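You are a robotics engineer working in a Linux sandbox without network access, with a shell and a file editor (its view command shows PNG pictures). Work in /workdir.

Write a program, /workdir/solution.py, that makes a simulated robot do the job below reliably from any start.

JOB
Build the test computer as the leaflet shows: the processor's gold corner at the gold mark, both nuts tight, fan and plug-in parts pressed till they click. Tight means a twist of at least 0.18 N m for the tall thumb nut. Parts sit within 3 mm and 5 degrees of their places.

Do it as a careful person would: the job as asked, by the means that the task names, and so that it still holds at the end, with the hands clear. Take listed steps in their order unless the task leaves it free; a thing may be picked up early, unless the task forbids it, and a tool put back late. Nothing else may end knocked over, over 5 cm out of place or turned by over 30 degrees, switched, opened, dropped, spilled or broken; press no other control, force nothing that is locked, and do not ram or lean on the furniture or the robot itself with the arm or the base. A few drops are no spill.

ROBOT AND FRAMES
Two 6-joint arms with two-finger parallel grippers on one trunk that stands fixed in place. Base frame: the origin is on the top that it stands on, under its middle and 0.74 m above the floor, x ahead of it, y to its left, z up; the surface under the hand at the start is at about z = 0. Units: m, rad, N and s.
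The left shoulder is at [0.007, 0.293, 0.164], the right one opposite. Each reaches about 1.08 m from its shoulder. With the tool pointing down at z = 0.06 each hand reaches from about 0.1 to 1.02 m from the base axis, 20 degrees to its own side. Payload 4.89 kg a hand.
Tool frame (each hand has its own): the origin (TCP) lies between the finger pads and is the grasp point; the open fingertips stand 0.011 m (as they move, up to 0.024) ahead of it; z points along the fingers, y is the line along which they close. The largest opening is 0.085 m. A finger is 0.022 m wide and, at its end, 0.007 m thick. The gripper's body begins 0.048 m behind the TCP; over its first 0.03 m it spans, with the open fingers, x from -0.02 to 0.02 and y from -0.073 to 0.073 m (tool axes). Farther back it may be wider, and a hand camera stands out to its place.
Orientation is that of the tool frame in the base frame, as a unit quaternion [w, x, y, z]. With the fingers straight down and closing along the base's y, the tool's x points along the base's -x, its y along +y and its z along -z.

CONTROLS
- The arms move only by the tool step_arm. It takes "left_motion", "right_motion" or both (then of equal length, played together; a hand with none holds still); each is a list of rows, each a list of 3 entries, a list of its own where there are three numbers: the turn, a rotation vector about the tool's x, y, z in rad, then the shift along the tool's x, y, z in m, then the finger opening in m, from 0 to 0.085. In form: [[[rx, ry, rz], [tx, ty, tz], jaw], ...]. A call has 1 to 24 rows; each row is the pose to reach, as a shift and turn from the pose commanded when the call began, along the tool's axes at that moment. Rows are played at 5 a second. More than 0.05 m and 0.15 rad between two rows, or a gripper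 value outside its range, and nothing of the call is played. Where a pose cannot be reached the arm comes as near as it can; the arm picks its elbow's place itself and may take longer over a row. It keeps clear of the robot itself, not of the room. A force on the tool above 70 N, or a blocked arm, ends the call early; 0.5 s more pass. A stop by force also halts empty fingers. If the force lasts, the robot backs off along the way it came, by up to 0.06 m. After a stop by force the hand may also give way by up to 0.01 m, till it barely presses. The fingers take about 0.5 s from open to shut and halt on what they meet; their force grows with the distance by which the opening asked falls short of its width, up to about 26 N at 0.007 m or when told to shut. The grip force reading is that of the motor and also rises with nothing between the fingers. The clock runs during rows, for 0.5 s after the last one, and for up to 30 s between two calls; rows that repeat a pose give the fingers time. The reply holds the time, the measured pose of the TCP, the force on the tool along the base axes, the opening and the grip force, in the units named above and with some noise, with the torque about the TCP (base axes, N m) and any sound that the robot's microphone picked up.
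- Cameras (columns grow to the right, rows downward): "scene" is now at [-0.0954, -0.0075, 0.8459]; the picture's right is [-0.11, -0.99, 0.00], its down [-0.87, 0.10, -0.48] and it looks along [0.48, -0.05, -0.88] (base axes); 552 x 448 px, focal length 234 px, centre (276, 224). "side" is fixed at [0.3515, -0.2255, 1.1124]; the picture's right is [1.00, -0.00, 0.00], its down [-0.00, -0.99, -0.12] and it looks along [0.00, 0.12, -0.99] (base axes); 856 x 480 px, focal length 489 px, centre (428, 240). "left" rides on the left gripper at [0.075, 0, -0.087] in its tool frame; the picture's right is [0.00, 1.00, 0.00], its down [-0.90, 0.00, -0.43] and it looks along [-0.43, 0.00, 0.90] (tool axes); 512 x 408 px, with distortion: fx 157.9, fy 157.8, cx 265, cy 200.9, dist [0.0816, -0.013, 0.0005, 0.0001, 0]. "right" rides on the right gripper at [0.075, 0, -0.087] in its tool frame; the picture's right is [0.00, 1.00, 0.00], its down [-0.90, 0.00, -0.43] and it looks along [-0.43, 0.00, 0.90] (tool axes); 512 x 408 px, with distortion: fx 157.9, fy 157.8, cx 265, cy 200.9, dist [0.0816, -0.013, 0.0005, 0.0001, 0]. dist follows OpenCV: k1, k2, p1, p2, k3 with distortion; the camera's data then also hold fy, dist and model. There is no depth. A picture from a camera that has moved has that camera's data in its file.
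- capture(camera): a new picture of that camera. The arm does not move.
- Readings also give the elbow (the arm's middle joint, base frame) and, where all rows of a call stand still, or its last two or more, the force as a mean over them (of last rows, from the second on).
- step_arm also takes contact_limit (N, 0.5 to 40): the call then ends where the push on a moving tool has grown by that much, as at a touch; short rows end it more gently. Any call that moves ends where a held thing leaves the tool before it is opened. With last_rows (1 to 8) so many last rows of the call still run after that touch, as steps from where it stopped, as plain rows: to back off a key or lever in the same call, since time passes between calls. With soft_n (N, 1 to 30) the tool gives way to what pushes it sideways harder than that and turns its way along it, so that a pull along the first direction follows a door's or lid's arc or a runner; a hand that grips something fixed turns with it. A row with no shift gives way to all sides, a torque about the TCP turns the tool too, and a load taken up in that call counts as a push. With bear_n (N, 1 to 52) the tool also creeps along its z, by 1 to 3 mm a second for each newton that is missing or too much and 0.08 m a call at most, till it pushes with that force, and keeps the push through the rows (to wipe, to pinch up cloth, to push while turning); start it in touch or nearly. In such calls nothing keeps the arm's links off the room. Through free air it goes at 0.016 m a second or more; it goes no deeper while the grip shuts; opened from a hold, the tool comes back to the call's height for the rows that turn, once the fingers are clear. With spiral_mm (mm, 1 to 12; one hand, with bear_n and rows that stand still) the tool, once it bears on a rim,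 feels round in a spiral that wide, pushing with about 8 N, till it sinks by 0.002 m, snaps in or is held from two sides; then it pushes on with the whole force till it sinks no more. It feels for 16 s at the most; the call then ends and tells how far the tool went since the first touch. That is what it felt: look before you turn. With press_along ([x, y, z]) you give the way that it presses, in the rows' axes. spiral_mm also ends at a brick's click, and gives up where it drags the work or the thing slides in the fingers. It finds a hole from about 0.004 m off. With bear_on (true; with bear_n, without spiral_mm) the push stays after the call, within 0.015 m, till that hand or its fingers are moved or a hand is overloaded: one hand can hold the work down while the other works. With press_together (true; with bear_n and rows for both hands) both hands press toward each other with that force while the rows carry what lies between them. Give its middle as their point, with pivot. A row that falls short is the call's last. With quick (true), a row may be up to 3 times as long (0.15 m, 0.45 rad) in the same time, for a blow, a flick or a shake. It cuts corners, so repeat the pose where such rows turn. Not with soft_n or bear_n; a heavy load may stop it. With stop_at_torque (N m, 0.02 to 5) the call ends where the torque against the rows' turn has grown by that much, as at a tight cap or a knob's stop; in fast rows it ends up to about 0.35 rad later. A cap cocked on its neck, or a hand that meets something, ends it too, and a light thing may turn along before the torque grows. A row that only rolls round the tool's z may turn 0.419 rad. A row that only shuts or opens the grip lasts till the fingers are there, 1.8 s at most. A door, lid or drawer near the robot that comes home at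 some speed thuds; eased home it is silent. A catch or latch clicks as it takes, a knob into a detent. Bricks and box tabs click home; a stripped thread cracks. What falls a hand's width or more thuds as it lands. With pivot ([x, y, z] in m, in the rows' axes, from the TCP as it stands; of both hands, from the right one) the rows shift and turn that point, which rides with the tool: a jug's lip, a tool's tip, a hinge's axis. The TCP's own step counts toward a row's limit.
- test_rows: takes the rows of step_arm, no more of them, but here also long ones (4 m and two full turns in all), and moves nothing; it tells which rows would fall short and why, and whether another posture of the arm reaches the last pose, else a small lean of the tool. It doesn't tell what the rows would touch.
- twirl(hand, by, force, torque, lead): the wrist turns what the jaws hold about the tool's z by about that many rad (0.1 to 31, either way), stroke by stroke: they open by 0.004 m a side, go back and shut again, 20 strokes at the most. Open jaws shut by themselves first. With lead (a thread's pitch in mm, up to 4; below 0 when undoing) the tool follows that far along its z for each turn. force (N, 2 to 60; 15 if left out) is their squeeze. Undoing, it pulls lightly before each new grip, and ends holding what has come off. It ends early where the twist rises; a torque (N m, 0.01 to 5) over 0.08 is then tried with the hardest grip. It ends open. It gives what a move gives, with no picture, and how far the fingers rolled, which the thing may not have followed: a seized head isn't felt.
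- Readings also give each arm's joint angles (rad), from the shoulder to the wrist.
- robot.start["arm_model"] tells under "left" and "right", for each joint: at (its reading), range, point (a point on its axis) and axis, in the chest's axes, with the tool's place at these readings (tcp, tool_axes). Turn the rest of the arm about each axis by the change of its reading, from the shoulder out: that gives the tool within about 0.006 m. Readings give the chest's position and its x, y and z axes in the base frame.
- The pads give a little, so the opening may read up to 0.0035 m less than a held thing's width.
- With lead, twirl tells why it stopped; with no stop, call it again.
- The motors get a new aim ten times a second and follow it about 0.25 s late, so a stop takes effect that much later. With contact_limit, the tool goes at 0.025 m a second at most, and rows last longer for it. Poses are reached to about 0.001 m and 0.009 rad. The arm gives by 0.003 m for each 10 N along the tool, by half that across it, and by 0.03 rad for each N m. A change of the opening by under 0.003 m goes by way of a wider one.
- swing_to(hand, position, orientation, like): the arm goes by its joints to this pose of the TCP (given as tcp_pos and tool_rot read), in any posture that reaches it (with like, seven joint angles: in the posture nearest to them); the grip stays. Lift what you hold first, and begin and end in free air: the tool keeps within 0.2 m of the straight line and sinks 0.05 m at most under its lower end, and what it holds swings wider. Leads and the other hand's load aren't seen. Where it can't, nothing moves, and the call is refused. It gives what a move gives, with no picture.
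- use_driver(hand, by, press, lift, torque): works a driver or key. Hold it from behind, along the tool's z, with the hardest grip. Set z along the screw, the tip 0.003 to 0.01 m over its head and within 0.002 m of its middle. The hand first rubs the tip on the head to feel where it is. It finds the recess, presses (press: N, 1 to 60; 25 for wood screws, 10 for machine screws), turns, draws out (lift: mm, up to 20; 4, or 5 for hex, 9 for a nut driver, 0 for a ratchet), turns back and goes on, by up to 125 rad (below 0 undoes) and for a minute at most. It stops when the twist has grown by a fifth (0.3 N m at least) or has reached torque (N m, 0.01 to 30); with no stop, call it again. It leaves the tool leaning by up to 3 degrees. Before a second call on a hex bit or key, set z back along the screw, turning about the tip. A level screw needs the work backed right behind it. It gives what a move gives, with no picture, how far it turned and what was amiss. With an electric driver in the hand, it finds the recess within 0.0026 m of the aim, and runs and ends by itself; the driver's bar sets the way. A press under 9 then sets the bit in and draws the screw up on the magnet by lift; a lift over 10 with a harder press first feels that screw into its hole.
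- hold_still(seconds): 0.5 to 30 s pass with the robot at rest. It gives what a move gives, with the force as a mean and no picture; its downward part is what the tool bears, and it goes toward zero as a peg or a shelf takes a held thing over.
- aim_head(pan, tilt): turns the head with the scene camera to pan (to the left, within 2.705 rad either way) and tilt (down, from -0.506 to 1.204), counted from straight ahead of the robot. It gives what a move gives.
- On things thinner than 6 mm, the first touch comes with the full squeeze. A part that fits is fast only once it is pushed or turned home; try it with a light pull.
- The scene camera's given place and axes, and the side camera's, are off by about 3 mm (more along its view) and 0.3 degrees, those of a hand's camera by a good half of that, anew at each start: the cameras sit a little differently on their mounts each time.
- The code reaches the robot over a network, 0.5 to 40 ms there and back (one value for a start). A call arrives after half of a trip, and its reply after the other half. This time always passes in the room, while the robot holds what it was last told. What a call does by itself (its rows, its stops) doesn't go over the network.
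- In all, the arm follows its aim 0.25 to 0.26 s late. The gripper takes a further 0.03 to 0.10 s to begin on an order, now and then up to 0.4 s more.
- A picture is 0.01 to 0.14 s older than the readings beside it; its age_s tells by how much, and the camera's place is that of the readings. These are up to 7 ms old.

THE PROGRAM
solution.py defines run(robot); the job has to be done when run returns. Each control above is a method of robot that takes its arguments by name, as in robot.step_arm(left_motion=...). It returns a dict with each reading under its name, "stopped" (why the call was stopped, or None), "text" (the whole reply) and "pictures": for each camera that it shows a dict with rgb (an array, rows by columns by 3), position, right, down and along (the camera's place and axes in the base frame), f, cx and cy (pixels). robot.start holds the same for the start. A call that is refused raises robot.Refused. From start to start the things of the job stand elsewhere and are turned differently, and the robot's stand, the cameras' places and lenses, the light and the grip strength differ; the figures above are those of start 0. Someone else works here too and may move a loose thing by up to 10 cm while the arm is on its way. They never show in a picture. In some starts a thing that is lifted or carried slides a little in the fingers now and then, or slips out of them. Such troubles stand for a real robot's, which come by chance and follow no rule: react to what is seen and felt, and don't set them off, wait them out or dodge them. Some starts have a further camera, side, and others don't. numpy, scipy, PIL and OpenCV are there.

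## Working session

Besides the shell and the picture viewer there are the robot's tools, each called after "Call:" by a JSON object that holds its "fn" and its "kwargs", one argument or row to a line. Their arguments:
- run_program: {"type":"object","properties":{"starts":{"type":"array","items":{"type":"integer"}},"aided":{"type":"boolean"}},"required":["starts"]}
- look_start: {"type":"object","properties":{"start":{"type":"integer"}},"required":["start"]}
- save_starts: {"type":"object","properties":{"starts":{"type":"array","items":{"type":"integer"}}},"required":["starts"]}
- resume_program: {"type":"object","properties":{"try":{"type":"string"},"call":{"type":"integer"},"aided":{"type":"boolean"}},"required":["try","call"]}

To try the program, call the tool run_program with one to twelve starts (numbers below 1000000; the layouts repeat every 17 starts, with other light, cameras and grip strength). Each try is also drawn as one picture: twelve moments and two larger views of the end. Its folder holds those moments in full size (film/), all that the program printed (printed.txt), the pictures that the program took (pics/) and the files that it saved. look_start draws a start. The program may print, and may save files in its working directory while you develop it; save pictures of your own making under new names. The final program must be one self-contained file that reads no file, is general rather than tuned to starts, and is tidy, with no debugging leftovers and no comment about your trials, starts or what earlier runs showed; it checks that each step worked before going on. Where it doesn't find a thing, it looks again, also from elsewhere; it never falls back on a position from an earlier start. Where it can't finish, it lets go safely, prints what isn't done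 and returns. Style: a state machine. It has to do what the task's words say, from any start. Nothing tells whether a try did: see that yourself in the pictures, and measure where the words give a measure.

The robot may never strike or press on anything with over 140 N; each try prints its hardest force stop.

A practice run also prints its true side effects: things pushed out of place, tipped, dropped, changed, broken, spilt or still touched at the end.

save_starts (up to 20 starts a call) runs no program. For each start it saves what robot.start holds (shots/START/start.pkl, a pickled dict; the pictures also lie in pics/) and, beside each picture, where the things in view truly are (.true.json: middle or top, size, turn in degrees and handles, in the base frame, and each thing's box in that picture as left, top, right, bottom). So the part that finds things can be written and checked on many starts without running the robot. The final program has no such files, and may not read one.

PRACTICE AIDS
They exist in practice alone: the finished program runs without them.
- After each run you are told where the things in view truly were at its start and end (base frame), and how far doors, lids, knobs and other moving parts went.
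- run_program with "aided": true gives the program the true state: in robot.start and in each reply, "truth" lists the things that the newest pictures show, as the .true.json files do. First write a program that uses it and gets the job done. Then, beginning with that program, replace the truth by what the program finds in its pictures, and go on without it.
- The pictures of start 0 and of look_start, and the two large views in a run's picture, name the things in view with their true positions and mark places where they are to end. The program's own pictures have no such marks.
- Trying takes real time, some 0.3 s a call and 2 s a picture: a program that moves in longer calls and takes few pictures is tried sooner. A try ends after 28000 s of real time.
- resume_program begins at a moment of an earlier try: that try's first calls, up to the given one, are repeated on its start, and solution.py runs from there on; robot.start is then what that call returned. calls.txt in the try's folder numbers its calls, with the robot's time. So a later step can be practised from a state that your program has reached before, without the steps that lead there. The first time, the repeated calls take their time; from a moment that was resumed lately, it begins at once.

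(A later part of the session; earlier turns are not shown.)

```bash
cd /workdir && cat src/i_cell.py
```

```text
# ----------------------------------------------------------------------------
# Moving and looking
# ----------------------------------------------------------------------------

FLAT = np.array([1, 1, 0.01, 0.01, 0.01, 0.3])
CREDIBLE = 0.7


class Cell:
    """The robot at its bench: it goes about safely and keeps its knowledge of the bench up to date."""

    def __init__(self, robot):
        self.rig, self.bench = Rig(robot), Bench()
        self.hands = self.rig.hands
        self.first_views = []

    def follow(self, hand, rows, opening=None):
        if opening is not None:
            hand.jaw = opening
        if hand.play(rows) or max(apart(hand.tool, rows[-1])) > 12 or hand.aim is not rows[-1] and hand.move(rows[-1]):
            raise Trouble(f"the {hand.side} hand was stopped on its way")

    def go(self, hand, goal, opening=None):
        rows = route(hand, goal, self.bench.things(), opening)
        if rows is None:
            raise Trouble(f"no free way for the {hand.side} hand")
        self.follow(hand, rows, opening)

    def park(self, hand):
        if max(apart(hand.aim, hand.home)) > 5:
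            self.go(hand, hand.home)

    def look_from(self, hand, poses):
        self.park(hand.other)
        views = []
        for pose in poses:
            rows = route(hand, pose, self.bench.things(), WIDE)
            if rows:
                self.follow(hand, rows, WIDE)
                views.append(hand.look())
        return views

    def free(self, hand, pose):
        joints = hand.arm.solve(pose)
        return joints is not None and clearance(hand, joints, hand.gripper(WIDE), self.bench.things() + hand.other.home_body) > 15

    def nearer_hands(self, point):
        return sorted(self.hands, key=lambda hand: -hand.sign * point[1])

    # The bench as a whole

    def find_mainboard(self):
        """Find the mainboard and the leaflet from high up. Returns the views."""
        poses = [shift(x, y, 0) @ turn(Z, yaw) for x in range(150, 500, 8) for y in range(-240, 241, 8) for yaw in range(-24, 25, 6)]
        for x, y, z in ((300, 190, 300), (380, 190, 340), (300, 300, 380)):
            for hand in sorted(self.hands, key=lambda hand: -abs(hand.aim[1, 3])):
                above = raised(hand.aim, max(0, z - hand.aim[2, 3]))
                self.follow(hand, straight(hand.aim, above) + straight(above, shift(x, y * hand.sign, z) @ DOWN))
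            views = [hand.look() for hand in self.hands]
            for view in views:
                view.hand.white = view.grey()
            merit, board = best_of(MAINBOARD, poses, views)
            if merit > 0.5:
                self.bench.kit = self.bench.board = fit(MAINBOARD, board, views, 5 * FLAT, (5, 3, 2, 1.5))[0]
                self.find_leaflet(views)
                return views
        raise Trouble("the mainboard is not to be seen")

    def find_leaflet(self, views):
        poses = [self.bench.kit @ shift(x, y, 0) @ turn(Z, yaw) @ LEAN
                 for x in range(170, 350, 6) for y in range(-180, 181, 6) for yaw in range(-12, 13, 3)]
        _, pose = best_of(LEAFLET, poses, views)
        self.bench.leaflet = fit(LEAFLET, pose, views, 5 * FLAT, (5, 3, 2), pivot=pose @ inverse(LEAN))[0] @ inverse(LEAN)

    def overview_poses(self, hand, ahead=(110, -50)):
        """A zigzag over the hand's half of the bench, from the middle outward."""
        poses = []
        for k, y in enumerate(range(50, 500, 100)):
            options = (overhead(carry(self.bench.kit, (ahead[(k + (hand.sign < 0)) % 2] + extra, y * hand.sign, 170)), yaw * hand.sign)
                       for yaw in (-90, 0) for extra in (0, 40, 80, -40, 120))
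            poses += itertools.islice((pose for pose in options if self.free(hand, pose)), 1)
        return poses

    def board_poses(self, hand):
        """Views of the mainboard from three sides."""
        return [overhead(carry(self.bench.board, (x, y * hand.sign, 105)), yaw * hand.sign, 15)
                for x, y, yaw in ((0, -45, 80), (-20, 0, 0), (0, 45, -90))]

    def calibrate(self, close_views, other_views):
        """Find at once where the mainboard lies and how the cameras sit on the hands. Returns how well that agrees."""
        own = [fit(MAINBOARD, self.bench.board, [view], (3, 3, 3, 0.3, 0.3, 0.7), (6, 4, 2, 1.5))[0] for view in close_views]
        board = nudged(self.bench.board, np.mean([difference(pose, self.bench.board) for pose in own], 0) * (1, 1, 0, 0, 0, 1))

        def mount_at(numbers, hand):
            return hand.mount @ twist(numbers[6:12] if hand.sign > 0 else numbers[12:])

        def local_pose(numbers, view, _):
            return inverse(view.tool @ mount_at(numbers, view.hand)) @ board @ twist(numbers[:6])

        sightings = [(view, MAINBOARD) for view in close_views + other_views]
        slack = np.r_[0.8 * FLAT, [2, 2, 2.5, 0.2, 0.2, 0.2] * 2]
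        numbers, agreement = max((adjust(sightings, local_pose, slack, (6, 4, 3, 2, 1.5)) for _ in range(2)), key=lambda pair: pair[1])
        self.bench.kit = self.bench.board = board @ twist(numbers[:6])
        for hand in self.hands:
            hand.mount = mount_at(numbers, hand)
        return agreement

    def guesses(self, part, views, places, last=None, wariness=0.05, moved=False, demand=0.0):
        """Where the part may lie, the likeliest first.

        last: its last known pose; wariness: what is taken off where it does not rest as it did then, or as is usual;
        moved: what the first views showed already is not it; demand: decoys that were less credible are passed over.
        """
        design = part.design
        usual = 0 if last is None else np.argmin(design.leanings(last))

        def cost(poses, blur):
            middles = middles_of(design.shape, poses)
            costs = wariness * (np.argmin(design.leanings(poses), 1) != usual)
            if last is not None:
                costs += np.clip(norm((middles - carry(last, design.middle))[:, :2]) / 600 - 0.17, 0, 0.15)
            if moved and part.origin is not None:
                away = norm(middles - part.origin) > 35
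                costs[away] += 0.9 * np.maximum(likeness(design.shape, poses[away], self.first_views, blur, 20), 0)
            return costs

        feet = total(rod(hand.arm.points[0] * (1, 1, 0), hand.arm.points[0], 85) for hand in self.hands)
        others = total(other.boxes for other in self.bench.parts if other is not part and other.pose is not None)
        found, taken = [], [middle for middle, credibility in part.decoys if credibility < demand]
        for merit, pose in search(design, views, self.bench.things(part) + feet, places, usual, cost):
            middle = carry(pose, design.middle)
            if merit > 0.3 and others.distances(middle[None]).min(initial=9) > 3 and all(norm(middle - one) > 12 for one in taken):
                found.append(pose)
                taken.append(middle)
        return found

    def take_stock(self, views):
        """Find all parts: in their holders, or lying about."""
        bench, self.first_views = self.bench, views
        for part in bench.parts:
            part.pose = None if part.holder is None else bench.kit @ part.holder
        for part in sorted(bench.parts, key=lambda part: -part.design.size.prod()):
            if part.pose is None:
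                covered = MAINBOARD.boxes[:1].at(bench.board) + total(one.boxes for one in bench.parts
                                                                       if one.pose is not None and one.holder is None)
                places = bench.places()
                places = places[Floor(covered).under(places[:, 0], places[:, 1]) == 0]
                part.pose = next(iter(self.guesses(part, views, places, wariness=0.25)), None)
            part.origin = None if part.pose is None else part.middle
            part.haunt = part.origin if part.holder is None else None

    def look_over_bench(self, ahead):
        return [view for hand in self.hands for view in self.look_from(hand, self.overview_poses(hand, ahead))]

    def look_round(self, point):
        """Views of what lies within a hand's breadth of a point."""
        hand = self.nearer_hands(point)[0]
        poses = []
        for x, y in ((-55, -55), (55, -55), (55, 55), (-55, 55)):
            options = (overhead((point[0] + share * x, point[1] + share * y, height), yaw * hand.sign)
                       for share in (1, 0.3) for height in (130, 180) for yaw in (0, -90, 90, 180))
            poses += itertools.islice((pose for pose in options if self.free(hand, pose)), 1)
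        return self.look_from(hand, poses)

    # One part

    def close_views(self, part):
        for hand in self.nearer_hands(part.middle):
            poses = viewpoints(hand, self.bench, part)
            if poses:
                return self.look_from(hand, poses)
        return []

    def measure(self, part, pose, views):
        """The likeness and the exact pose of a part that lies about at the given pose."""
        design, shape = part.design, part.design.shape
        screens = self.bench.things(part).near(carry(pose, shape.middle), 120)
        spin = 0.01 if design is NUT else 4
        pose, agreement = fit(shape, pose, views, (2, 2, 2, 4, 4, spin), (3, 2, 1.5, 1.2), screens, pose @ shift(*shape.middle))
        level = levelled(design, pose)
        if apart(level, pose)[1] < 13:
            level, level_agreement = fit(shape, level, views, (2, 2, 2, 0.01, 0.01, 2), (2, 1.5, 1.2), screens)
            if level_agreement > agreement - (0.3 if self.bench.stowed(part, level) else 0.04):
                pose = level
        return likeness(shape, pose[None], views, screens=screens)[0], pose

    def measure_near(self, part, pose, views, others=()):
        """Like measure, for a part that may be some millimetres from the pose, or at one of the other poses."""
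        shape, floor = part.design.shape, Floor(self.bench.ground())
        climbed = climb(shape, [pose[None]], views, (2, 2, 3, 5, 5, 4))[0][1]
        found = [self.measure(part, rival, views) for rival in (pose, climbed, *others)]
        merits = [merit - 0.1 * np.clip(floor.sunk(shape, pose[None])[0] - 2.5, 0, 6) for merit, pose in found]
        best = np.argmax(merits) if max(merits) > merits[0] + 0.08 else 0
        return merits[best], found[best][1]

    def measure_seated(self, part, views):
        """The credibility and the pose of a part that should be in its seat. Once it has clicked it can only lean."""
        design, seat = part.design, self.bench.seat_near(part, part.pose)
        if part.fast and design.fastening == CLICKED:
            screens, foot = self.bench.things(part).near(seat[:3, 3], 150), frame(None, seat[:3, 3])
            leans = [turn(axis, angle) for axis, free in zip((Y, X), design.leans) if free for angle in (-6, 6)]
            slack = (0.5, 0.5, 0.6, *np.where(design.leans[1::-1], 3, 0.7), 0.5)
            found = [fit(design.shape, foot @ lean @ inverse(foot) @ seat, views, slack, (3, 2, 1.5, 1.2), screens, foot)
                     for lean in [SAME] + leans]
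            pose = max(found, key=lambda pair: pair[1] + 0.04 * (pair is found[0]))[0]
            merit = likeness(design.shape, pose[None], views, screens=screens)[0]
        else:
            merit, pose = self.measure_near(part, seat, views)
        return self.credibility(part, merit, pose, views), pose

    def credibility(self, part, merit, pose, views):
        """How surely the views show the part at a pose that has the given likeness; CREDIBLE will do."""
        design = part.design
        if self.bench.stowed(part, pose):
            return merit
        if apart(pose, self.bench.seat_near(part, pose))[0] < 7:  # there it stands out less, but little else looks like it
            return merit + (0.42 if design not in (PROCESSOR, RED_MEMORY, BLUE_MEMORY) else 0.28 if part.fast else 0.08)
        screens = self.bench.things(part).near(carry(pose, design.middle), 120)
        blank = design is DISK and max(legibility(design.shape, pose @ guise, views, screens) for guise in (SAME, *design.guises)) < 0
        unmoved = part.haunt is not None and norm(carry(pose, design.middle) - part.haunt) < 10
        return (min(merit, 0.05 + 1.7 * sharpness(design.shape, pose, views, screens))
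                - toppling(design, pose) - 0.4 * blank + 0.18 * unmoved)

    def recognise(self, part, views):
        """Measure a part in close views of the place where it is thought to be. Returns how credible that is."""
        design, others = part.design, []
        if part.fast:
            credibility, pose = self.measure_seated(part, views)
            if credibility > CREDIBLE:
                part.pose = pose
                return credibility
        if not self.bench.stowed(part, part.pose):
            others = self.guesses(part, views, grid_of(part.middle, 20, 20), part.pose, 0.03)[:2] + self.bench.slots_near(part)
        merit, pose = self.measure_near(part, part.pose, views, others)
        for flip in design.flips if others else []:
            if design.leanings(pose @ flip).min() < 50:
                flipped = self.measure(part, pose @ flip, views)
                merit, pose = flipped if flipped[0] > merit + 0.04 else (merit, pose)
        guises = [pose] + [pose @ guise for guise in design.guises]
        if design is PROCESSOR:
            scores = [goldness(guise, views) for guise in guises]
        else:
            scores = [legibility(design.shape, guise, views, self.bench.things(part)) - 0.1 * (guise is not pose) for guise in guises]
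        best = guises[np.argmax(scores)]
        merit, part.pose = (merit, pose) if best is pose else self.measure(part, best, views)
        return self.credibility(part, merit, part.pose, views)

    def measure_neighbours(self, part, views):
        for other in self.bench.parts:
            if other is not part and other.pose is not None and other.holder is None and not other.fitted:
                if norm(other.middle - part.middle) < 70 + max(other.design.size) / 2:
                    merit, pose = self.measure(other, climb(other.design.shape, [other.pose[None]], views, (3, 3, 3, 6, 6, 6))[0][1], views)
                    if merit > 0.7:
                        other.pose = pose

    def measure_load(self, hand, views):
        """Find how the part sits in the fingers; the first view is the hand's own. Tells whether it is there."""
        design, tool = hand.part.design, views[0].tool
        pivot = tool @ shift(0, 0, tip_depth(hand.opening) - 4)
        known = tool @ hand.carried
        screens = self.bench.things().near(pivot[:3, 3], 200)

        def refined(start, rocking, handicap=0.0):
            found = fit(design.shape, start, views, (1.5, 0.4, 1.5, rocking, 3, 1), (4, 2, 1.5, 1.2), screens, pivot)
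            return found[1] - handicap, found[0]

        def slid(rocking):
            return climb(design.shape, [known[None]], views, (4, 0.2, 4, rocking, 8, 0.5),
                         pivot=carry(inverse(known), pivot[:3, 3]), axes=tool[:3, :3])[0][1]

        rocking = 0.25 if hand.grip.bite > 10 else 0.8
        rivals = [refined(known, rocking), refined(slid(0.5), rocking)]
        if design.leans.any():  # the pads may not have set it straight
            rivals += [refined(known, 5, 0.05), refined(slid(5), 5, 0.05)]
        agreement, pose = max(rivals, key=lambda pair: pair[0])
        spin = untwist(inverse(known) @ pose)[5] * design.rolls
        hand.carried = inverse(tool) @ pose @ turn(Z, -spin)
        return agreement > 0.3

    def measure_pins(self, hand):
        """Turn the buzzer before the other hand's camera, to see where its pins stand. Tells whether they are seen."""
        spins = np.array([turn(Z, angle) for angle in range(0, 180, 2)])
        poses = [hand.aim @ turn(Z, angle) for angle in range(0, 180, 30)]
        if not (self.watch(hand.other, poses, (0, 12), (100, 120, 145)) and self.measure_load(hand, [hand.look(), hand.other.look()])):
            return False
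        scores = np.zeros(len(spins))
        for pose in poses:
            hand.move(pose, wait=1)
            view = hand.other.look()
            seen = fit(BUZZER.shape, hand.load, [view], (2, 2, 2, 2, 2, 0.01), (4, 2, 1.5), pivot=hand.load @ shift(*BUZZER.middle))[0]
            scores += likeness(PINS, seen @ spins, [view])
        hand.carried = hand.carried @ spins[np.argmax(ndimage.gaussian_filter1d(scores, 3, mode="wrap"))]
        return True

    def measure_board(self, views):
        """The mainboard has a little play on the kitting board."""
        screens = total(part.boxes for part in self.bench.parts if part.pose is not None)
        screens += total(hand.part.design.shape.boxes.at(hand.load) for hand in self.hands if hand.part)
        board, agreement = fit(MAINBOARD, self.bench.board, views, FLAT, (2.5, 1.5, 1.2), screens)
        if agreement > 0.5:
            self.bench.move_board(board)

    def watch(self, hand, moves, dips=(25, 35, 45), distances=(135, 165, 200)):
        """Bring a hand to where it sees what the other one holds. Tells whether there is such a place."""
        if hand.jaw > 0:
            hand.set_jaw(0)
        for pose in itertools.islice(watchpoints(hand, self.bench, moves, dips, distances), 12):
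            rows = route(hand, pose, self.bench.things(), inventive=False)
            if rows:
                self.follow(hand, rows)
                return True
        return False
```

```bash
cd /workdir && sed -n 1,270p src/k_job.py
```

```text
# ----------------------------------------------------------------------------
# The job
# ----------------------------------------------------------------------------

NUT_TORQUE = 0.25  # N m
NUT_PITCH = 1.0
PATIENCE = 12      # troubles with one part before the job is given up
ROUNDS = 5         # searches of the whole bench for one part
SWAYS = (-1, -1, 0.7, 0.7, -1, -1, 0.7, 0.7, -0.3, -0.3)  # to work a part in that rubs in its slot
DITHER = [(0, 0), (0, 0), (0, 1.2), (0, -1.2), (1.2, 0), (-1.2, 0)]  # where to aim, try by try


class Job:
    """The state machine: each state is a method that returns the next state."""

    def __init__(self, robot):
        self.cell = Cell(robot)
        self.rig, self.bench = self.cell.rig, self.cell.bench
        self.part = self.hand = None  # the part whose turn it is, and the hand that deals with it
        self.reviews = 0
        self.begin_afresh()

    def begin_afresh(self):
        self.troubles = self.attempts = self.misses = self.rounds = 0
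        self.last_seen, self.guesses, self.views = None, [], []
        self.pick = self.put = self.meeting = None
        self.shunned = []
        self.watched = False
        self.rig.heard = ""

    def run(self):
        state = self.survey
        while state:
            try:
                state = state()
            except Exception as trouble:  # a Trouble, a refused call, or sums that have no answer
                print(f"{self.part.name if self.part else 'bench'}: {trouble}")
                self.troubles += 1
                if state in (self.give_up, self.finish):
                    break
                state = self.recover if self.troubles <= PATIENCE else self.give_up
        undone = [part.name for part in self.bench.parts if not part.fitted]
        print("Not done: " + ", ".join(undone) if undone else "The test computer is built.")

    # Finding

    def survey(self):
        cell = self.cell
        first = cell.find_mainboard()
        close, wide = [], []
        for hand in cell.hands:
            close += cell.look_from(hand, cell.board_poses(hand))
            wide += cell.look_from(hand, cell.overview_poses(hand))
        if len(close) < 4 or cell.calibrate(close, first + wide) < 0.55:
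            raise Trouble("the pictures of the mainboard do not agree")
        cell.take_stock(close + wide)
        return self.next_part

    def next_part(self):
        self.begin_afresh()
        self.part = next((part for part in self.bench.parts if not part.fitted), None)
        if self.part is None:
            return self.review
        return self.find if self.part.pose is None else self.inspect

    def demand(self):
        """How credible a sight of the part has to be: the longer it has been sought, the less."""
        return CREDIBLE - 0.08 * self.rounds

    def find(self):
        """Look for the part round where it was last, then over the whole bench."""
        part, cell = self.part, self.cell
        if not self.guesses and self.last_seen is not None:
            last, self.last_seen = self.last_seen, None
            point = carry(last, part.design.middle)
            self.guesses = cell.guesses(part, cell.look_round(point), grid_of(point, 180, 180), last, 0.08, True, self.demand())[:3]
        while not self.guesses:
            self.rounds += 1
            if self.rounds > ROUNDS:
                print(f"{part.name}: it is not to be seen")
                return self.give_up
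            views = cell.look_over_bench(((110, -50), (-50, 110), (200, -130))[self.rounds % 3])
            self.guesses = cell.guesses(part, views, self.bench.places(), moved=self.rounds % 3 != 2, demand=self.demand())[:3]
        part.pose = self.guesses.pop(0)
        return self.inspect

    def inspect(self):
        part = self.part
        expected, middle = part.pose, part.middle
        self.views = self.cell.close_views(part)
        credibility = self.cell.recognise(part, self.views) if self.views else 0
        if norm(part.middle - middle) > 12:
            part.doubt = 0.0
        if credibility - part.doubt < self.demand():
            if not part.decoys:
                self.last_seen = expected
            part.decoys += [(place, credibility - part.doubt) for place in (middle, part.middle)]
            part.pose, part.doubt = None, 0.0
            return self.find
        part.haunt = part.middle if credibility > CREDIBLE else None
        self.cell.measure_neighbours(part, self.views)
        return self.judge

    def judge(self):
        """A part that is in its seat already needs only what is still missing."""
        part, fastening = self.part, self.part.design.fastening
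        beside, above = self.bench.astray(part)
        if self.bench.sits_right(part) and (self.listen() or fastening == LAID):
            part.fitted = True
            return self.next_part
        self.attempts += 1
        if self.attempts > PATIENCE:
            return self.give_up
        if fastening == SCREWED and beside < 4 and above < part.design.entered:
            return self.screw
        if fastening == CLICKED and beside < (12 if part.fast else 7) and above < 7 and part.thumbings < 3:
            return self.thumb
        return self.plan

    # Taking

    def plan(self):
        part, hands = self.part, self.cell.hands
        grips = [grip for grip in part.design.grips
                 if all(max(apart(part.pose @ grip.pose, tool)) > 15 for tool in self.shunned)]
        direct, cost = plan_direct(hands, self.bench, part, part.pose, grips)
        self.pick, self.put, self.meeting = *(direct or (None, None)), None
        if cost > 18:
            picks = reaches(hands, part.design, grips, [part.pose], self.bench.things(part), 150)
            passed, passed_cost = plan_handover(picks, self.bench, part)
            if passed_cost + 3 < cost:
                self.pick, self.put, self.meeting = passed
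            elif not direct and picks:
                self.pick = picks[0]
        if self.pick is None or len(self.shunned) > 2:
            self.shunned = []
            return self.drag
        self.hand = self.pick.hand
        return self.approach

    def drag(self):
        """The part can't be taken where it lies: put the tips of the shut fingers on it and draw it clear."""
        part, steps = self.part, drags(self.bench, self.part)
        tip = shift(*part.middle[:2], part.top + 1) @ DOWN
        grips = [Grip(inverse(part.pose) @ tip @ turn(Z, yaw) @ turn(Y, slant) @ shift(0, 0, -tip_depth(0) - abs(slant) / 6), 0,
                      part.design.middle) for slant in (0, -25, 25) for yaw in range(0, 360, 45)]
        hand = self.come_above(grips, part.pose).hand
        hand.lift(part.middle[2] - part.top - 31, 4, contact_limit=3)
        things = self.bench.things(part)
        for step in steps:
            if hand.gripper().at(shift(*step) @ hand.aim).gap(things) > 1:
                hand.bear(4)
                hand.move(shift(*step) @ hand.aim, 4, contact_limit=8)
                part.pose = shift(*step) @ part.pose
                break
        hand.lift(50)
        hand.set_jaw(WIDE)
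        return self.inspect

    def approach(self):
        """Come near, and see whether the part is still there."""
        part, hand, cell, crown = self.part, self.hand, self.cell, self.part.design.crown
        cell.park(hand.other)
        self.shunned.append(self.pick.tool)
        cell.go(hand, self.pick.tool @ shift(0, 0, -45), self.pick.opening)
        view = hand.look()
        _, pose = cell.measure(part, part.pose, self.views + [view])
        moved = norm(carry(pose, crown) - carry(part.pose, crown)).max() > 3
        if moved or likeness(part.design.shape, pose[None], [view], screens=self.bench.things(part))[0] < 0.35:
            self.shunned.pop()
            part.doubt += 0.1
            hand.advance(-30)
            raise Trouble("it is no longer as it was")
        part.pose = pose
        return self.grasp

    def grasp(self):
        part, hand, grip = self.part, self.hand, self.pick.grip
        self.reach_in(hand, part.pose @ grip.pose)
        if grip.bite < 7 and fingers(grip.width).at(raised(hand.aim, -2.5)).gap(self.bench.things(part)) < 0:
            self.feel_ground(hand, grip)
        hand.set_jaw(0)
        if not hand.pinches(grip):
            part.doubt += 0.15 * (hand.opening < 1)
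            hand.let_go(self.pick.opening)
            raise Trouble("the fingers did not close on it as they should")
        pose, part.pose = part.pose, None
        hand.take(part, grip, pose)
        if hand.lift(30, contact_limit=25 if part.fast else 15) and hand.holding:
            hand.let_go(self.pick.opening)
            part.pose, part.doubt = pose, part.doubt + 0.15
            raise Trouble("it does not come free")
        part.fast, part.thumbings, part.doubt, part.decoys = False, 0, 0.0, []
        self.guesses, self.rounds = [], 0
        if hand.pinches(grip) or self.troubles < 2:  # one slip is not the grip's fault
            self.shunned.pop()
        self.check_hold()
        if self.put is None:
            return self.set_down
        return self.show if self.meeting is None else self.hand_over

    def reach_in(self, hand, goal):
        """Slide the open fingers round a part."""
        hand.settle(goal @ shift(0, 0, -26), fingertips(hand.opening), (0.65, 0.65, 1.0))
        if hand.advance(26, 8, wait=1, contact_limit=6) and apart(hand.tool, goal)[0] > 2.5:
            hand.advance(-45)
            raise Trouble("the fingers met something")

    def feel_ground(self, hand, grip):
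        """Bring the fingers so low that they will just clear the ground when they shut, and reach farther."""
        planned, growth = hand.aim, (tip_depth(grip.width) - tip_depth(hand.opening)) * -hand.aim[2, 2]
        if hand.lift(-growth - 5, 1, contact_limit=3):
            hand.move(raised(planned, hand.tool[2, 3] - planned[2, 3] + growth + 0.2), wait=1)
        else:
            hand.move(planned, wait=1)

    def check_hold(self):
        if not self.hand.pinches(self.hand.grip):
            raise Trouble("it has slipped in the fingers, or out of them")

    def hand_over(self):
        giver, taker, grip, cell = self.hand, self.hand.other, self.put.grip, self.cell
        cell.go(giver, self.meeting @ inverse(giver.carried))
        self.check_hold()
        opening = min(WIDE, grip.width + 10)
        cell.go(taker, giver.load @ grip.pose @ shift(0, 0, -60), opening)
        if not cell.measure_load(giver, [giver.look(), taker.look()]):
            raise Trouble("it is not seen in the fingers")
        if hands_clear(self.part.design, giver.present_grip(), grip, opening) < 0.5:
            raise Trouble("it has moved too far in the fingers to be passed on")
        self.reach_in(taker, giver.load @ grip.pose)
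        taker.set_jaw(0)
        if not taker.pinches(grip):
            taker.let_go(opening)
            raise Trouble("the other hand did not get hold of it")
        taker.take(self.part, grip, giver.load)
        self.hand = taker
        giver.let_go(giver.opening + 8, 60)
        self.check_hold()
        return self.show

    def show(self):
        """The buzzer rolls when it is taken, so its pins have to be found again."""
        hand, cell = self.hand, self.cell
        if self.part.design is not BUZZER:
            return self.carry_over
        cell.park(hand.other)
        cell.go(hand, shift(380, 30 * hand.sign, 220) @ turn(Z, 75) @ DOWN)
        self.check_hold()
        if not cell.measure_pins(hand):
            raise Trouble("its pins are not to be seen")
        return self.carry_over if self.choose_seat(self.bench.seats(self.part)) else self.regrip

    def choose_seat(self, seats):
        """Tells whether the hand can bring the part to one of the seats as it holds it now."""
        hand = self.hand
        ways = reaches([hand], self.part.design, [hand.present_grip()], seats, self.bench.things(), 1)
        if ways:
            self.put = ways[0]
        return bool(ways)

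    def regrip(self):
        """The part sits so in the fingers that it can't be fitted: pass it to the other hand, or put it down."""
        hand = self.hand
        passed, _ = plan_handover([Reach(hand, hand.present_grip(), hand.load, hand.opening, 0)], self.bench, self.part)
        if passed is None:
            return self.set_down
        _, self.put, self.meeting = passed
```

```bash
cd /workdir && sed -n 271,520p src/k_job.py; cat a5.py
```

```text
        self.cell.park(hand.other)
        return self.hand_over

    def set_down(self):
        """Put the part on a clear spot, to take it anew."""
        hand = self.hand
        self.cell.park(hand.other)
        spots = list(itertools.islice(clear_spots(hand, self.bench), 16))
        if not spots:
            raise Trouble("there is no clear spot for it")
        handy = (spot for spot in spots if plan_direct(self.cell.hands, self.bench, self.part, spot, self.part.design.grips)[0])
        self.cell.go(hand, raised(next(handy, spots[0]) @ inverse(hand.carried), 25))
        hand.lift(-40, 4, contact_limit=3)
        self.part.pose = hand.load
        self.part.haunt = self.part.middle
        hand.let_go(hand.opening + 10)
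        return self.inspect

    # Fitting

    def seat(self):
        return self.bench.seat_near(self.part, self.put.pose)

    def height(self):
        """How far the held part is above its seat."""
        return self.hand.load[2, 3] - self.seat()[2, 3]

    def carry_over(self):
        hand, lead = self.hand, self.part.design.lead
        self.cell.park(hand.other)
        above, droop = raised(self.seat() @ inverse(hand.carried), lead + 14), min(36, max(self.part.design.size) / 3)
        self.cell.go(hand, raised(above, droop))
        if hand.move(above, 9, contact_limit=4):  # it has swung in the fingers
            hand.lift(15)
        self.check_hold()
        self.watched = self.cell.watch(hand.other, [raised(hand.tool, -lead - 14), raised(hand.tool, 30)])
        return self.aim

    def look_with_both(self):
        return [self.hand.look()] + ([self.hand.other.look()] if self.watched else [])

    def aim(self):
        hand, cell = self.hand, self.cell
        self.check_hold()
        views = self.look_with_both()
        if not cell.measure_load(hand, views):
            raise Trouble("it is not seen in the fingers")
        cell.measure_board(views)
        if self.choose_seat([self.seat()]):
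            return self.insert
        return self.carry_over if self.choose_seat(self.bench.seats(self.part)) else self.regrip

    def insert(self):
        """Lower the part till it bears, and feel for the way in if it has met the rim."""
        hand, design = self.hand, self.part.design
        goal = self.seat() @ shift(*DITHER[self.misses % len(DITHER)], 0) @ inverse(hand.carried)
        foot, start = carry(hand.carried, design.foot), design.lead + 2
        for _ in range(3):
            hand.settle(raised(goal, start), foot, (0.45, 0.45, 1.5))
            hand.lift(-start - 4, 2, contact_limit=4)
            self.check_hold()
            if hand.offset(goal, foot)[:2].max() < 1 or self.height() < 3 and design.fastening != CLICKED:
                break
            start = min(start, self.height() + 3.5)
        hand.bear(5)
        if self.height() > design.entered:
            hand.bear(10, spiral_mm=3)
        if self.height() > design.entered:
            return self.withdraw
        return self.push_home if design.fastening == CLICKED else self.release

    def listen(self):
        """Tells whether the part is fast: a click says that it has gone home, a pop that it has come loose."""
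        sounds, self.rig.heard = self.rig.heard, ""
        if "snap" in sounds or "pop" in sounds:
            self.part.fast = sounds.rfind("snap") > sounds.rfind("pop")
        return self.part.fast

    def press(self, forces, sways=(0,) * 5):
        """Press ever harder till the part clicks. Tells whether it has."""
        for force in forces:
            if not self.listen() and not (self.hand.part and self.height() < -2.5):
                self.hand.bear(force, sways)
        return self.listen()

    def push_home(self):
        """Press the part in. If it slides in the fingers instead but is well in its socket, the thumb will do the rest."""
        hand, design = self.hand, self.part.design
        if self.press((10, 16, 21), SWAYS if design.leans.sum() == 1 else (0,) * 5):
            return self.release
        hand.ease()
        seen = self.cell.measure_load(hand, self.look_with_both())
        way = carry(hand.load, design.foot) - carry(self.seat(), design.foot)
        return self.release if seen and abs(way[:, :2]).max() < 2 and -1.5 < way[:, 2].mean() < 3.2 else self.withdraw

    def withdraw(self):
        self.misses += 1
        self.hand.ease()
        self.hand.lift(self.part.design.lead + 14 - self.height())
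        if self.misses % len(DITHER) == 0:
            raise Trouble("it does not go in")
        return self.show if self.part.design is BUZZER and self.misses % 2 == 0 else self.aim

    def release(self):
        hand, part, seat = self.hand, self.part, self.seat()
        spare = self.put.opening - hand.grip.width
        hand.ease()
        if part.design.leans.any():
            hand.draw(seat @ inverse(hand.carried), part.design.leans)
            if spare < 7:  # fingers that spring open would knock its neighbour askew
                hand.set_jaw(hand.opening - 1)
                hand.lift(8, 4)
        part.pose = raised(seat, self.height() if part.design.fastening == SCREWED else 0)
        hand.let_go(hand.opening + spare)
        return self.screw if part.design.fastening == SCREWED else self.check

    def come_above(self, grips, pose):
        """Bring a hand above one of the grips on the part. Returns that Reach."""
        ways = reaches(self.cell.hands, self.part.design, grips, [pose], self.bench.things(self.part), 1)
        if not ways:
            raise Trouble("there is no room above it")
        way = min(ways, key=lambda way: way.cost + 2 * (way.hand is not self.hand))
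        self.hand, self.watched = way.hand, False
        self.cell.park(way.hand.other)
        self.cell.go(way.hand, raised(way.tool, 30), way.grip.width and way.grip.width + 9)
        return way

    def screw(self):
        """Run the nut down with long strokes of the wrist, then tighten it."""
        part = self.part
        seat = self.bench.seats(part)[0]
        height = part.pose[2, 3] - seat[2, 3]
        way = self.come_above(part.design.from_above(NUT_HEAD, 8), raised(seat, height))
        hand, sense = way.hand, way.hand.arm.axes[5] @ way.hand.arm.tool[:3, 2]
        self.reach_in(hand, way.tool)
        for _ in range(int(height / NUT_PITCH)):
            hand.roll(-2.9 - sense * hand.joints[5])
            hand.set_jaw(0)
            stopped = not hand.pinches(way.grip) or hand.roll(5.8, stop_at_torque=0.12)
            hand.set_jaw(NUT_HEAD + 9)
            if stopped:
                break
            hand.lift(-NUT_PITCH * 5.8 / (2 * np.pi))
        for _ in range(3):
            reply = self.rig.call("twirl", hand=hand.side, by=12, force=15, torque=NUT_TORQUE, lead=NUT_PITCH)
            hand.aim = hand.tool
            if reply["stopped"]:
                break
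        part.pose, part.fast = seat, "torque asked for" in str(reply["stopped"])
        hand.let_go(NUT_HEAD + 9)
        return self.check

    def thumb(self):
        """With the tips of the shut fingers on the highest end of the part, draw it upright and press it home."""
        part, design = self.part, self.part.design
        part.thumbings += 1
        seat = self.bench.seat_near(part, part.pose)
        ways = carry(part.pose, design.crown) - carry(seat, design.crown)
        high = ways[:, 2] > ways[:, 2].max() - 1
        way, end = ways[high].mean(0), design.crown[high].mean(0) - design.top
        above = self.come_above(design.from_above(0, -1), shift(*way) @ seat @ shift(*end))
        hand = above.hand
        hand.settle(raised(above.tool, 5), fingertips(0), (1, 1, 2))
        hand.lift(-14, 2, contact_limit=3)
        upright = shift(*-way) @ hand.tool
        hand.bear(5)
        hand.draw(upright, design.leans)
        hand.bear(20)
        self.press((28, 36))
        hand.bear(5)
        hand.draw(upright, design.leans)
        hand.lift(55)
        hand.set_jaw(WIDE)
        part.pose = seat
        return self.check

    def check(self):
        """See whether the part sits at its place; in doubt, take a closer look."""
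        part = self.part
        views = self.look_with_both()
        self.cell.measure_board(views)
        fast = self.listen() or part.design.fastening == LAID
        expected = part.pose
        credibility, part.pose = self.cell.measure_seated(part, views)
        if not (fast and credibility > CREDIBLE and self.bench.sits_right(part)):
            part.pose = expected
            return self.inspect
        part.fitted = True
        part.pose = self.bench.seat_near(part, part.pose)
        return self.next_part

    def review(self):
        """See that the plug-in parts have not been pushed askew since they were fitted."""
        self.reviews += 1
        views = []
        for part in self.bench.parts:
            if part.design.fastening == CLICKED and part.design is not FAN and self.reviews <= 3:
                if not (views and all(view.sees_well(part.middle + part.design.size * Z / 2) for view in views)):
                    views = self.cell.close_views(part)
                    self.cell.measure_board(views)
                if views:
                    credibility, pose = self.cell.measure_seated(part, views)
                    part.pose = pose if credibility > CREDIBLE else part.pose
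                    part.fitted = credibility > CREDIBLE and self.bench.sits_right(part)
        return self.finish if all(part.fitted for part in self.bench.parts) else self.next_part

    # Ending, well or badly

    def recover(self):
        """Get back to a known state after a step that has not worked."""
        part = self.part
        if part is None:
            return self.survey if not self.reviews else self.review
        for hand in self.cell.hands:
            if hand.force[2] > 6:
                hand.lift(25)
            if hand.part:
                hand.set_jaw(0)
                if hand.holding:
                    self.hand = hand
                    if not hand.pinches(hand.grip):
                        return self.set_down
                    return self.show if self.troubles % 2 and self.choose_seat(self.bench.seats(part)) else self.regrip
                self.last_seen, hand.part = hand.load, None
                hand.lift(max(0, 120 - hand.aim[2, 3]))
        return self.find if part.pose is None else self.inspect

    def give_up(self):
        for self.hand in self.cell.hands:
            if self.hand.holding:
                try:
                    self.set_down()
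                except Trouble:
                    self.hand.lift(-self.hand.aim[2, 3], contact_limit=3)
                    self.hand.let_go(self.hand.opening + 10)
        return self.finish

    def finish(self):
        for hand in sorted(self.cell.hands, key=lambda hand: hand is self.hand):
            self.cell.park(hand)
        return None


def run(robot):
    Job(robot).run()
exec(open('/workdir/dev.py').read())
END_FOR_END=shift(0,0,15)@turn(X,180)@shift(0,0,-15)
def pin_marks(pose, views, screens=None):
    """How clearly the views show two thin lines where this pose has the buzzer's pins, however it has rolled."""
    angles = np.radians(np.arange(0, 360, 10))
    points = carry(pose, [(3.9 * np.cos(angle), 3.9 * np.sin(angle), z) for angle in angles for z in range(2, 7)])
    marks = 0
    for view in views:
        pixels = view.project(points)
        across = (view.project(points + unit(np.cross(pose[:3, 2], points - view.eye))) - pixels)[:, None]
        seen = view.sees(points, BUZZER.shape.boxes[:1].at(pose) + (screens or Boxes()))
        lines = view.sample(view.rgb, pixels[:, None] + across * np.arange(-3, 3.1, 0.5)[:, None], cv2.INTER_CUBIC)
        left, middle, right = lines[:, :5], lines[:, 4:9], lines[:, 8:]
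        ridge = np.sqrt(np.maximum(((middle - left) * (middle - right)).mean(-1), 0)) / (middle.mean(-1) + 40)
        marks += (np.minimum(ridge, 0.12) * seen[:, None]).reshape(len(angles), 5, 5).mean(1).max(1)
    return np.minimum(marks[:18], marks[18:]).max() / len(views) / 0.12
def tru(v,P):
    T=[np.array(t['centre'])*1e3 for t in v.log['truth'] or [] if t['name']=='buzzer']
    return T[0] if T else None
for f in sorted(glob.glob('runs/bz_*')):
    V,rig,d=load(f.split('/')[1]); V=V[2:]
    for k,v in enumerate(V):
        if v.tag.startswith('approach') and k>=2 and V[k-1].tag.startswith('inspect'):
            p,T=pose_in(v,'buzzer'); t=tru(v,T)
            if t is None: continue
            if norm(carry(T@END_FOR_END,BUZZER.middle)-t)<norm(carry(T,BUZZER.middle)-t): T=T@END_FOR_END
            W=V[k-2:k]
            print(f[8:],'insp up%.1f err%.1f'%(T[2,2],norm(carry(T,BUZZER.middle)-t)),'right %.2f wrong %.2f'%(pin_marks(T,W),pin_marks(T@END_FOR_END,W)))
        if v.tag.startswith('show') and V[k-1].tag.split()[0]!='show' and k+8<=len(V):
            r=[]
            for w in V[k+2:k+8]:
                try: p,T=pose_in(w,'buzzer')
                except: continue
                t=tru(w,T)
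                if t is None: continue
                T=fit(BUZZER.shape, T, [w], (2, 2, 2, 2, 2, 0.01), (4, 2, 1.5), pivot=T @ shift(*BUZZER.middle))[0]
                if norm(carry(T@END_FOR_END,BUZZER.middle)-t)<norm(carry(T,BUZZER.middle)-t): T=T@END_FOR_END
                r.append((pin_marks(T,[w]),pin_marks(T@END_FOR_END,[w])))
            if r: print(f[8:],'   show right %.2f wrong %.2f'%tuple(np.mean(r,0)))
```

```bash
cd /workdir && cat a6.py; cat ed.py; cat mk.sh; cat xp_log.py; cat fake.py; cat lg.sh; free -m; nproc
```

```text
exec(open('/workdir/bl.py').read().split("if __name__=='__main__':\n for run")[0])
for run in sys.argv[1:]:
  V,rig,d=load(run)
  for views in loads(V):
    if not views[0].tag.startswith('aim memory'): continue
    cell=cell_of(rig,views[0]); s=views[0].log['hands'][views[0].hand.side]; p=next(p for p in cell.bench.parts if p.name==s['part']); design=p.design
    tool=views[0].tool; pivot=tool@shift(0,0,tip_depth(s['opening'])-4); known=tool@s['carried']; screens=cell.bench.things().near(pivot[:3,3],200); out=[]
    pv=frame(known[:3,:3],pivot[:3,3])
    for roll in (-9,-6,-3,0,3,6,9):
        start=pv@turn(X,roll)@inverse(pv)@known
        pose,ag=fit(design.shape,start,views,(1.5,.4,1.5,.3,3,1),(4,2,1.5,1.2),screens,pv)
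        dist,t=truth_near(views,p,pose)
        out.append('%.2f/%.2f(%4.1f)'%(ag,likeness(design.shape,pose[None],views,screens=screens)[0],(carry(pose,design.middle)-np.array(t['centre'])*1e3)[1] if t else 99))
    print(views[0].log['n'],p.name[-1],*out,'t',t and t['tilt'],unit(views[1].eye-known[:3,3]).round(1),flush=True)
def sub(f,a,b):
    f='/workdir/'+f; s=open(f).read(); assert s.count(a)==1,(f,a,s.count(a)); open(f,'w').write(s.replace(a,b))
def between(f,a,b,new):
    f='/workdir/'+f; s=open(f).read(); assert s.count(a)==1,(f,a,s.count(a)); i=s.index(a); j=s.index(b,i+1); open(f,'w').write(s[:i]+new+s[j:])
cd /workdir; cat src/[a-z]_*.py xp_log.py "$@" > solution.py; python3 -c "compile(open('/workdir/solution.py').read(),'s','exec')"


# ======== development logging (not part of the program) ========
import sys,pickle,time,traceback,os
cv2.setNumThreads(1)
np.set_printoptions(precision=1,suppress=True,linewidth=200)
LOG=[]; TAG=['start']; OUT=open('detail.txt','w',buffering=1); T0=time.time()
def say(*a): print(*a,file=OUT)
STD=('time_s','_tcp_pos','_tool_rot','_force','_torque','_opening','_joint','_elbow','joints allow','hardest press','stops so far','chest ','head pan','mean force')
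_call=Rig.call
def call(self,control,**a):
    r=_call(self,control,**a); self.last=r
    h=self.left if ('left_motion' in a or a.get('hand')=='left') else self.right
    extra=[l.replace('the force on the tool changed by as much as was asked; the commanded pose is now the measured one','TOUCH')[:260] for l in r['text'].split('\n') if l and not any(k in l.split(':')[0] for k in STD)]
    self.n=getattr(self,'n',0)+1; j=getattr(self,'job',None); off=''
    if j and h.part and j.put and TAG[0].split()[0] in('insert','push_home','straighten','release'): off=str(difference(h.load,j.seat()))+str(near_truth(r,carry(h.load,h.part.design.middle),0))
    if j and j.bench.board is not None:
        lean={}
        for t in r.get('truth') or []:
            c=carry(inverse(j.bench.board),np.array(t['centre'])*1e3)
            if t['name']=='memory module' and abs(c[0]-2)<4 and c[2]<41.5 and -125<c[1]<-50: lean[int(round((-38-c[1])/20))]=t['tilt']
        old=self.__dict__.setdefault('lean',{})
        if any(abs(v-old.get(k,0))>=2 for k,v in lean.items()): old.update(lean); say('    LEAN #%d'%self.n,TAG[0],dict(sorted(old.items())))
    if extra or TAG[0].split()[0] in('insert','push_home','screw','release','thumb','hand_over','straighten') or max(abs(h.force))>4:
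        say('     #%d'%self.n,h.side[0],'t%.0f'%r['time_s'],off or h.tool[:3,3],'F',h.force,{k:v for k,v in a.items() if k in('bear_n','spiral_mm','soft_n')} or '','o%.1f'%h.opening,extra or '')
    return r
Rig.call=call
_View=View.__init__
def _vinit(self,picture,hand,tool,arms):
    _View(self,picture,hand,tool,arms); rig=hand.rig; rig.n=getattr(rig,'n',0)+1
    b=rig.job.bench
    LOG.append(dict(tag=TAG[0],n=rig.n,side=hand.side,picture={k:v for k,v in picture.items() if k!='truth'},tool=tool,hands={h.side:dict(tool=h.tool,opening=h.opening,joints=h.joints,mount=h.mount,part=h.part and h.part.name,carried=h.carried) for h in rig.hands},
      truth=getattr(rig,'truth',None),bench=dict(kit=b.kit,board=b.board,leaflet=b.leaflet,poses=[p.pose for p in b.parts],fitted=[p.fitted for p in b.parts])))
View.__init__=_vinit
class Spy:
    def __init__(self,robot): self.r=robot
    def __getattr__(self,k): return getattr(self.r,k)
    def capture(self,**a):
        r=self.r.capture(**a); self.rig.truth=r.get('truth'); return r
def near_truth(rig,middle,full=1,r=15):
    T=[t for t in (rig.get('truth') if isinstance(rig,dict) else getattr(rig,'truth',None)) or [] if norm(np.array(t['centre'])*1e3-middle)<r and 'kitting' not in t['name']]
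    return ''.join(' e-t%s y%d t%d'%(middle-np.array(t['centre'])*1e3,t['yaw'],t['tilt']) for t in sorted(T,key=lambda t:norm(np.array(t['centre'])*1e3-middle))[:1])
def wrap(cls,name,after=None,before=None):
    f=getattr(cls,name)
    def g(self,*a,**k):
        s=before and before(self,*a,**k); r=f(self,*a,**k)
        if after: after(self,r,s,*a,**k)
        return r
    g.__name__=name; setattr(cls,name,g)
def desc(w):
    if w is None: return '-'
    g=w.grip; return '%s w%.0f o%.0f c%.1f+%.1f tip%s z%s y%s'%(w.hand.side[0],g.width,w.opening,g.cost,w.cost,carry(g.pose,[0,0,tip_depth(g.width)]).round(0),g.pose[:3,2].round(1),g.pose[:3,1].round(1))
def enter(name):
    def before(self):
        TAG[0]=name+' '+(self.part.name if self.part else ''); say(TAG[0],'#%d t%.0f real%.0f'%(getattr(self.rig,'n',0),getattr(self.rig,'last',{'time_s':0})['time_s'],time.time()-T0))
    return before
for n_,f_ in list(vars(Job).items()):
    if callable(f_) and n_ not in('__init__','run','begin_afresh','check_hold','press','seat','height','look_with_both','demand','ease','listen') and f_.__code__.co_argcount==1: wrap(Job,n_,before=enter(n_))
wrap(Job,'judge',lambda s,r,_: s.bench.astray(s.part)[0]<15 and say('    astray %.1f %.1f'%s.bench.astray(s.part)))
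wrap(Job,'plan',lambda s,r,_: say('   ',desc(s.pick),'->',desc(s.put),'' if s.meeting is None else 'PASS'))
wrap(Cell,'calibrate',lambda s,r,_,*a: say('    cal %.2f'%r,untwist(s.bench.board).round(2).tolist(),[untwist(inverse(MOUNT)@h.mount).round(2).tolist() for h in s.hands]))
wrap(Cell,'take_stock',lambda s,r,_,*a,**k: [say('    stock',p.name,None if p.pose is None else p.middle) for p in s.bench.parts if not p.fitted and p.holder is None])
wrap(Cell,'measure',lambda s,r,_,p,T,V: say('    measure',p.name,'%.2f'%r[0],difference(r[1],T),['%.2f'%likeness(p.design.shape,r[1][None],[v])[0] for v in V],'tilt %.0f'%np.degrees(np.arccos(np.clip(r[1][2,2],-1,1))),near_truth(s.rig,carry(r[1],p.design.middle))))
def _load(s,r,old,h,V):
    say('    load',r,difference(h.carried,old),['%.2f'%likeness(h.part.design.shape,(V[0].tool@h.carried)[None],[v])[0] for v in V],near_truth(s.rig,carry(V[0].tool@h.carried,h.part.design.middle)))
wrap(Cell,'measure_load',_load,lambda s,h,V:h.carried)
wrap(Cell,'measure_board',lambda s,r,old,V: say('    board',difference(s.bench.board,old).round(2)[[0,1,5]].tolist(),difference(s.bench.board,s.bench.kit).round(2)[[0,1,5]].tolist()),lambda s,V:s.bench.board)
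wrap(Cell,'measure_pins',lambda s,r,old,h: say('    pins',r,untwist(inverse(old)@h.carried)[5].round(0),'est yaw %.0f'%np.degrees(np.arctan2(h.load[1,0],h.load[0,0])),near_truth(s.rig,carry(h.load,h.part.design.middle))),lambda s,h:h.carried)
wrap(Cell,'recognise',lambda s,r,_,p,V: say('    cred %.2f doubt %.2f'%(r,p.doubt),p.middle,'tilt %.0f'%np.degrees(np.arccos(np.clip(p.pose[2,2],-1,1))),near_truth(s.rig,p.middle)))
wrap(Cell,'measure_seated',lambda s,r,_,p,V: say('    seated',p.name,'cred %.2f'%r[0],difference(r[1],s.bench.seat_near(p,r[1])),near_truth(s.rig,carry(r[1],p.design.middle))))
wrap(Cell,'guesses',lambda s,r,_,p,V,pl,*a,**k: len(pl)>200 and say('    guesses',p.name,*[carry(T,p.design.middle).round(0) for T in r]))
_print=print
def print(*a,**k):
    if 'file' not in k: _print('!!',*a,file=OUT)
    e=sys.exc_info()[1]
    if e is not None and not isinstance(e,Trouble): _print('!! BUG',traceback.format_exc()[-700:],file=OUT); _print('BUG',traceback.format_exc()[-400:])
    _print(*a,**k)
def run(robot):
    spy=Spy(robot); job=Job(spy); spy.rig=job.rig; job.rig.job=job
    try: job.run()
    finally:
        pickle.dump(dict(log=LOG,start={k:v for k,v in robot.start.items() if k!='pictures'},mounts={h.side:h.mount for h in job.cell.hands},board=job.bench.board),open('log.pkl','wb'))
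"""kinematic dry run of the state machine, perception replaced by the truth"""
import os,sys
os.makedirs('/tmp/f%d'%os.getpid(),exist_ok=True)
sys.path.insert(0,'/workdir'); exec(open('/workdir/dev.py').read())
TR=pickle.load(open('/workdir/truths.pkl','rb')); CLOSE=pickle.load(open('/workdir/close.pkl','rb'))
class Robot:
    class Refused(Exception): pass
    def __init__(s,n):
        s.start=pickle.load(open(f'/workdir/shots/{n%17}/start.pkl','rb')); s.r={k:v for k,v in s.start.items() if k!='pictures'}; s.g=Rig(s); s.r['text']=''
        s.b=Bench(); from_truth(s.b,TR[n%17])
        for p in s.b.parts:
            if (n,p.name) in CLOSE: p.pose=CLOSE[n,p.name]
    def step_arm(s,**a):
        j=JOB[0]; s.r['heard']=None; s.r['stopped']=None
        for h in s.g.hands:
            rows=a.get(h.side+'_motion'); H=getattr(j.rig,h.side)
            if not rows: continue
            assert len(rows)<=24; A=h.aim; prev=A; s.r[h.side+'_force']=[0,0,0]
            for r,t,jaw in rows:
                P=A@twist(np.r_[np.array(t)*1e3,np.degrees(r)]); d,an=apart(P,prev); assert d<=50 and (an<=8.59 or d<.01 and an<24),(d,an); prev=P
                q=h.arm.solve(P,h.joints)
                if q is None: print('IK?',TAG[0])
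                else: h.joints=q
            if H.part and TAG[0].split()[0] in('insert','push_home'):
                z=(P@H.carried)[2,3]-j.seat()[2,3]
                z-=5.5*(H.part.design is NUT)
                if z<0:
                    P=raised(P,-z); s.r[h.side+'_force']=[0,0,8]; s.r['heard']='snap'; s.r['stopped']='touch' if 'contact_limit' in a else None
            if H.part and TAG[0].startswith('set_down') and 'contact_limit' in a: P=raised(P,max(0,Floor(j.bench.things()).sunk(H.part.design.shape,(P@H.carried)[None])[0])); s.r['stopped']='touch'
            w=(H.grip if H.part else j.pick.grip if TAG[0].startswith('grasp') else Grip(0,25.4,0) if TAG[0].startswith('screw') else j.put.grip).width if jaw==0 and (H.part or TAG[0].startswith('screw') or TAG[0].startswith(('grasp','hand_over')) and H is (j.hand if TAG[0].startswith('grasp') else j.hand.other)) else 0
            h.aim=P; x,y,z,w_=Rotation.from_matrix(P[:3,:3]).as_quat(); s.r[h.side+'_tcp_pos']=P[:3,3]/1e3; s.r[h.side+'_tool_rot']=[w_,x,y,z]; s.r[h.side+'_opening']=jaw or w/1e3
            s.r[h.side+'_joint angles']=np.insert(h.joints,2,0); s.r['time_s']+=.5+.2*len(rows)
        return dict(s.r)
    def twirl(s,**a): return dict(s.r,stopped='the twist at the wrist rose to the torque asked for')
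    def capture(s,camera):
        h=getattr(s.g,camera); P=h.aim@MOUNT; p=dict(s.start['pictures'][camera]); p['position']=P[:3,3]/1e3; p['right'],p['down'],p['along']=P[:3,:3].T
        return dict(pictures={camera:p})
JOB=[None]
os.chdir('/tmp/f%d'%os.getpid()); exec(open('/workdir/xp_log.py').read())
def legibility(*a): return 0
def goldness(*a): return 0
def sharpness(*a): return 1
def likeness(shape,poses,*a,**k): return np.ones(len(poses))
def fit(shape,pose,*a,**k): return pose,.8
def climb(shape,crowds,*a,**k): return [(1,crowds[0][0])]
def adjust(s,l,slack,*a): return np.zeros(len(slack)),.8
def search(design,*a): return [(1,p.pose) for p in R.b.parts if p.design is design]
def best_of(shape,*a): return 1,(R.b.kit if shape is MAINBOARD else R.b.leaflet@LEAN)
wrap(Job,'__init__',lambda s,*a: JOB.__setitem__(0,s))
if os.environ.get('X'): exec(open('/workdir/'+os.environ['X']).read())
for n in map(int,sys.argv[1:]):
    OUT=open(f'/tmp/fake{n}.txt','w',buffering=1); R=Robot(n); t=time.time(); LOG.clear(); run(R); print(n,'sim %.0f'%R.r['time_s'],'pics',len(LOG),'cpu %.0f'%(time.time()-t))
# lg.sh run from to
python3 - "$@" <<'P'
import sys,re,os
run,a,b=(sys.argv[1:]+[''])[:3]; W=int(os.environ.get('W',200)); on=False; out=[]; st=''
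for l in open(f'/workdir/runs/{run}/detail.txt'):
    l=l.rstrip()
    if re.search(a,l): on=True
    if on and b and re.search(b,l): break
    if not on: continue
    if not l.startswith((' ','!')): st=l.split()[0]
    if l.startswith('    settled'):
        n=int(l.split()[-1]); 
        if st in('insert','hand_over'):
            del out[len(out)-n:len(out)-1]
        continue
    if re.match('    stock|next_part|plan |approach|grasp|carry_over|release|aim|    board|push_home',l): continue
    if st=='screw' and l.startswith('     #') and '[' not in l.split(' o')[-1]: continue
    if st=='release' and l.startswith('     #') and 'heard' not in l: continue
    if l.startswith('    measure') and not os.environ.get('M') and st!='check': continue
    l=re.sub(r'stopped in row \d+ \(\w+ hand\): the force on the tool changed by as much as was asked.*','TOUCH',l)
    l=re.sub(r'stopped in row \d+ \(\w+ hand\):','S:',l); l=re.sub(r"the \w+ tool went since the first touch: \[.*?\]',",'',l); l=re.sub(r' real\d+','',l)
    l=re.sub(r"\['hardest press.*?stops so far: .'\]|'hardest press.*?stops so far: .',? ?",'',l)
    l=re.sub(r' +',' ',l).replace('[ ','[').replace(' ]',']').replace("'",'').replace('-0. ','0 ').replace('. ',' ').replace('.]',']').replace('bear_n: ','b').replace(', spiral_mm: ',' sp')
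    l=re.sub(r' t\d{2,} ',' ',l).replace('it sank and bears again, or is held from both sides','SANK')
    out.append(l[:W])
print('\n'.join(out))
P
               total        used        free      shared  buff/cache   available
Mem:            3984         350        3178          13         689        3634
Swap:              0           0           0
2
```

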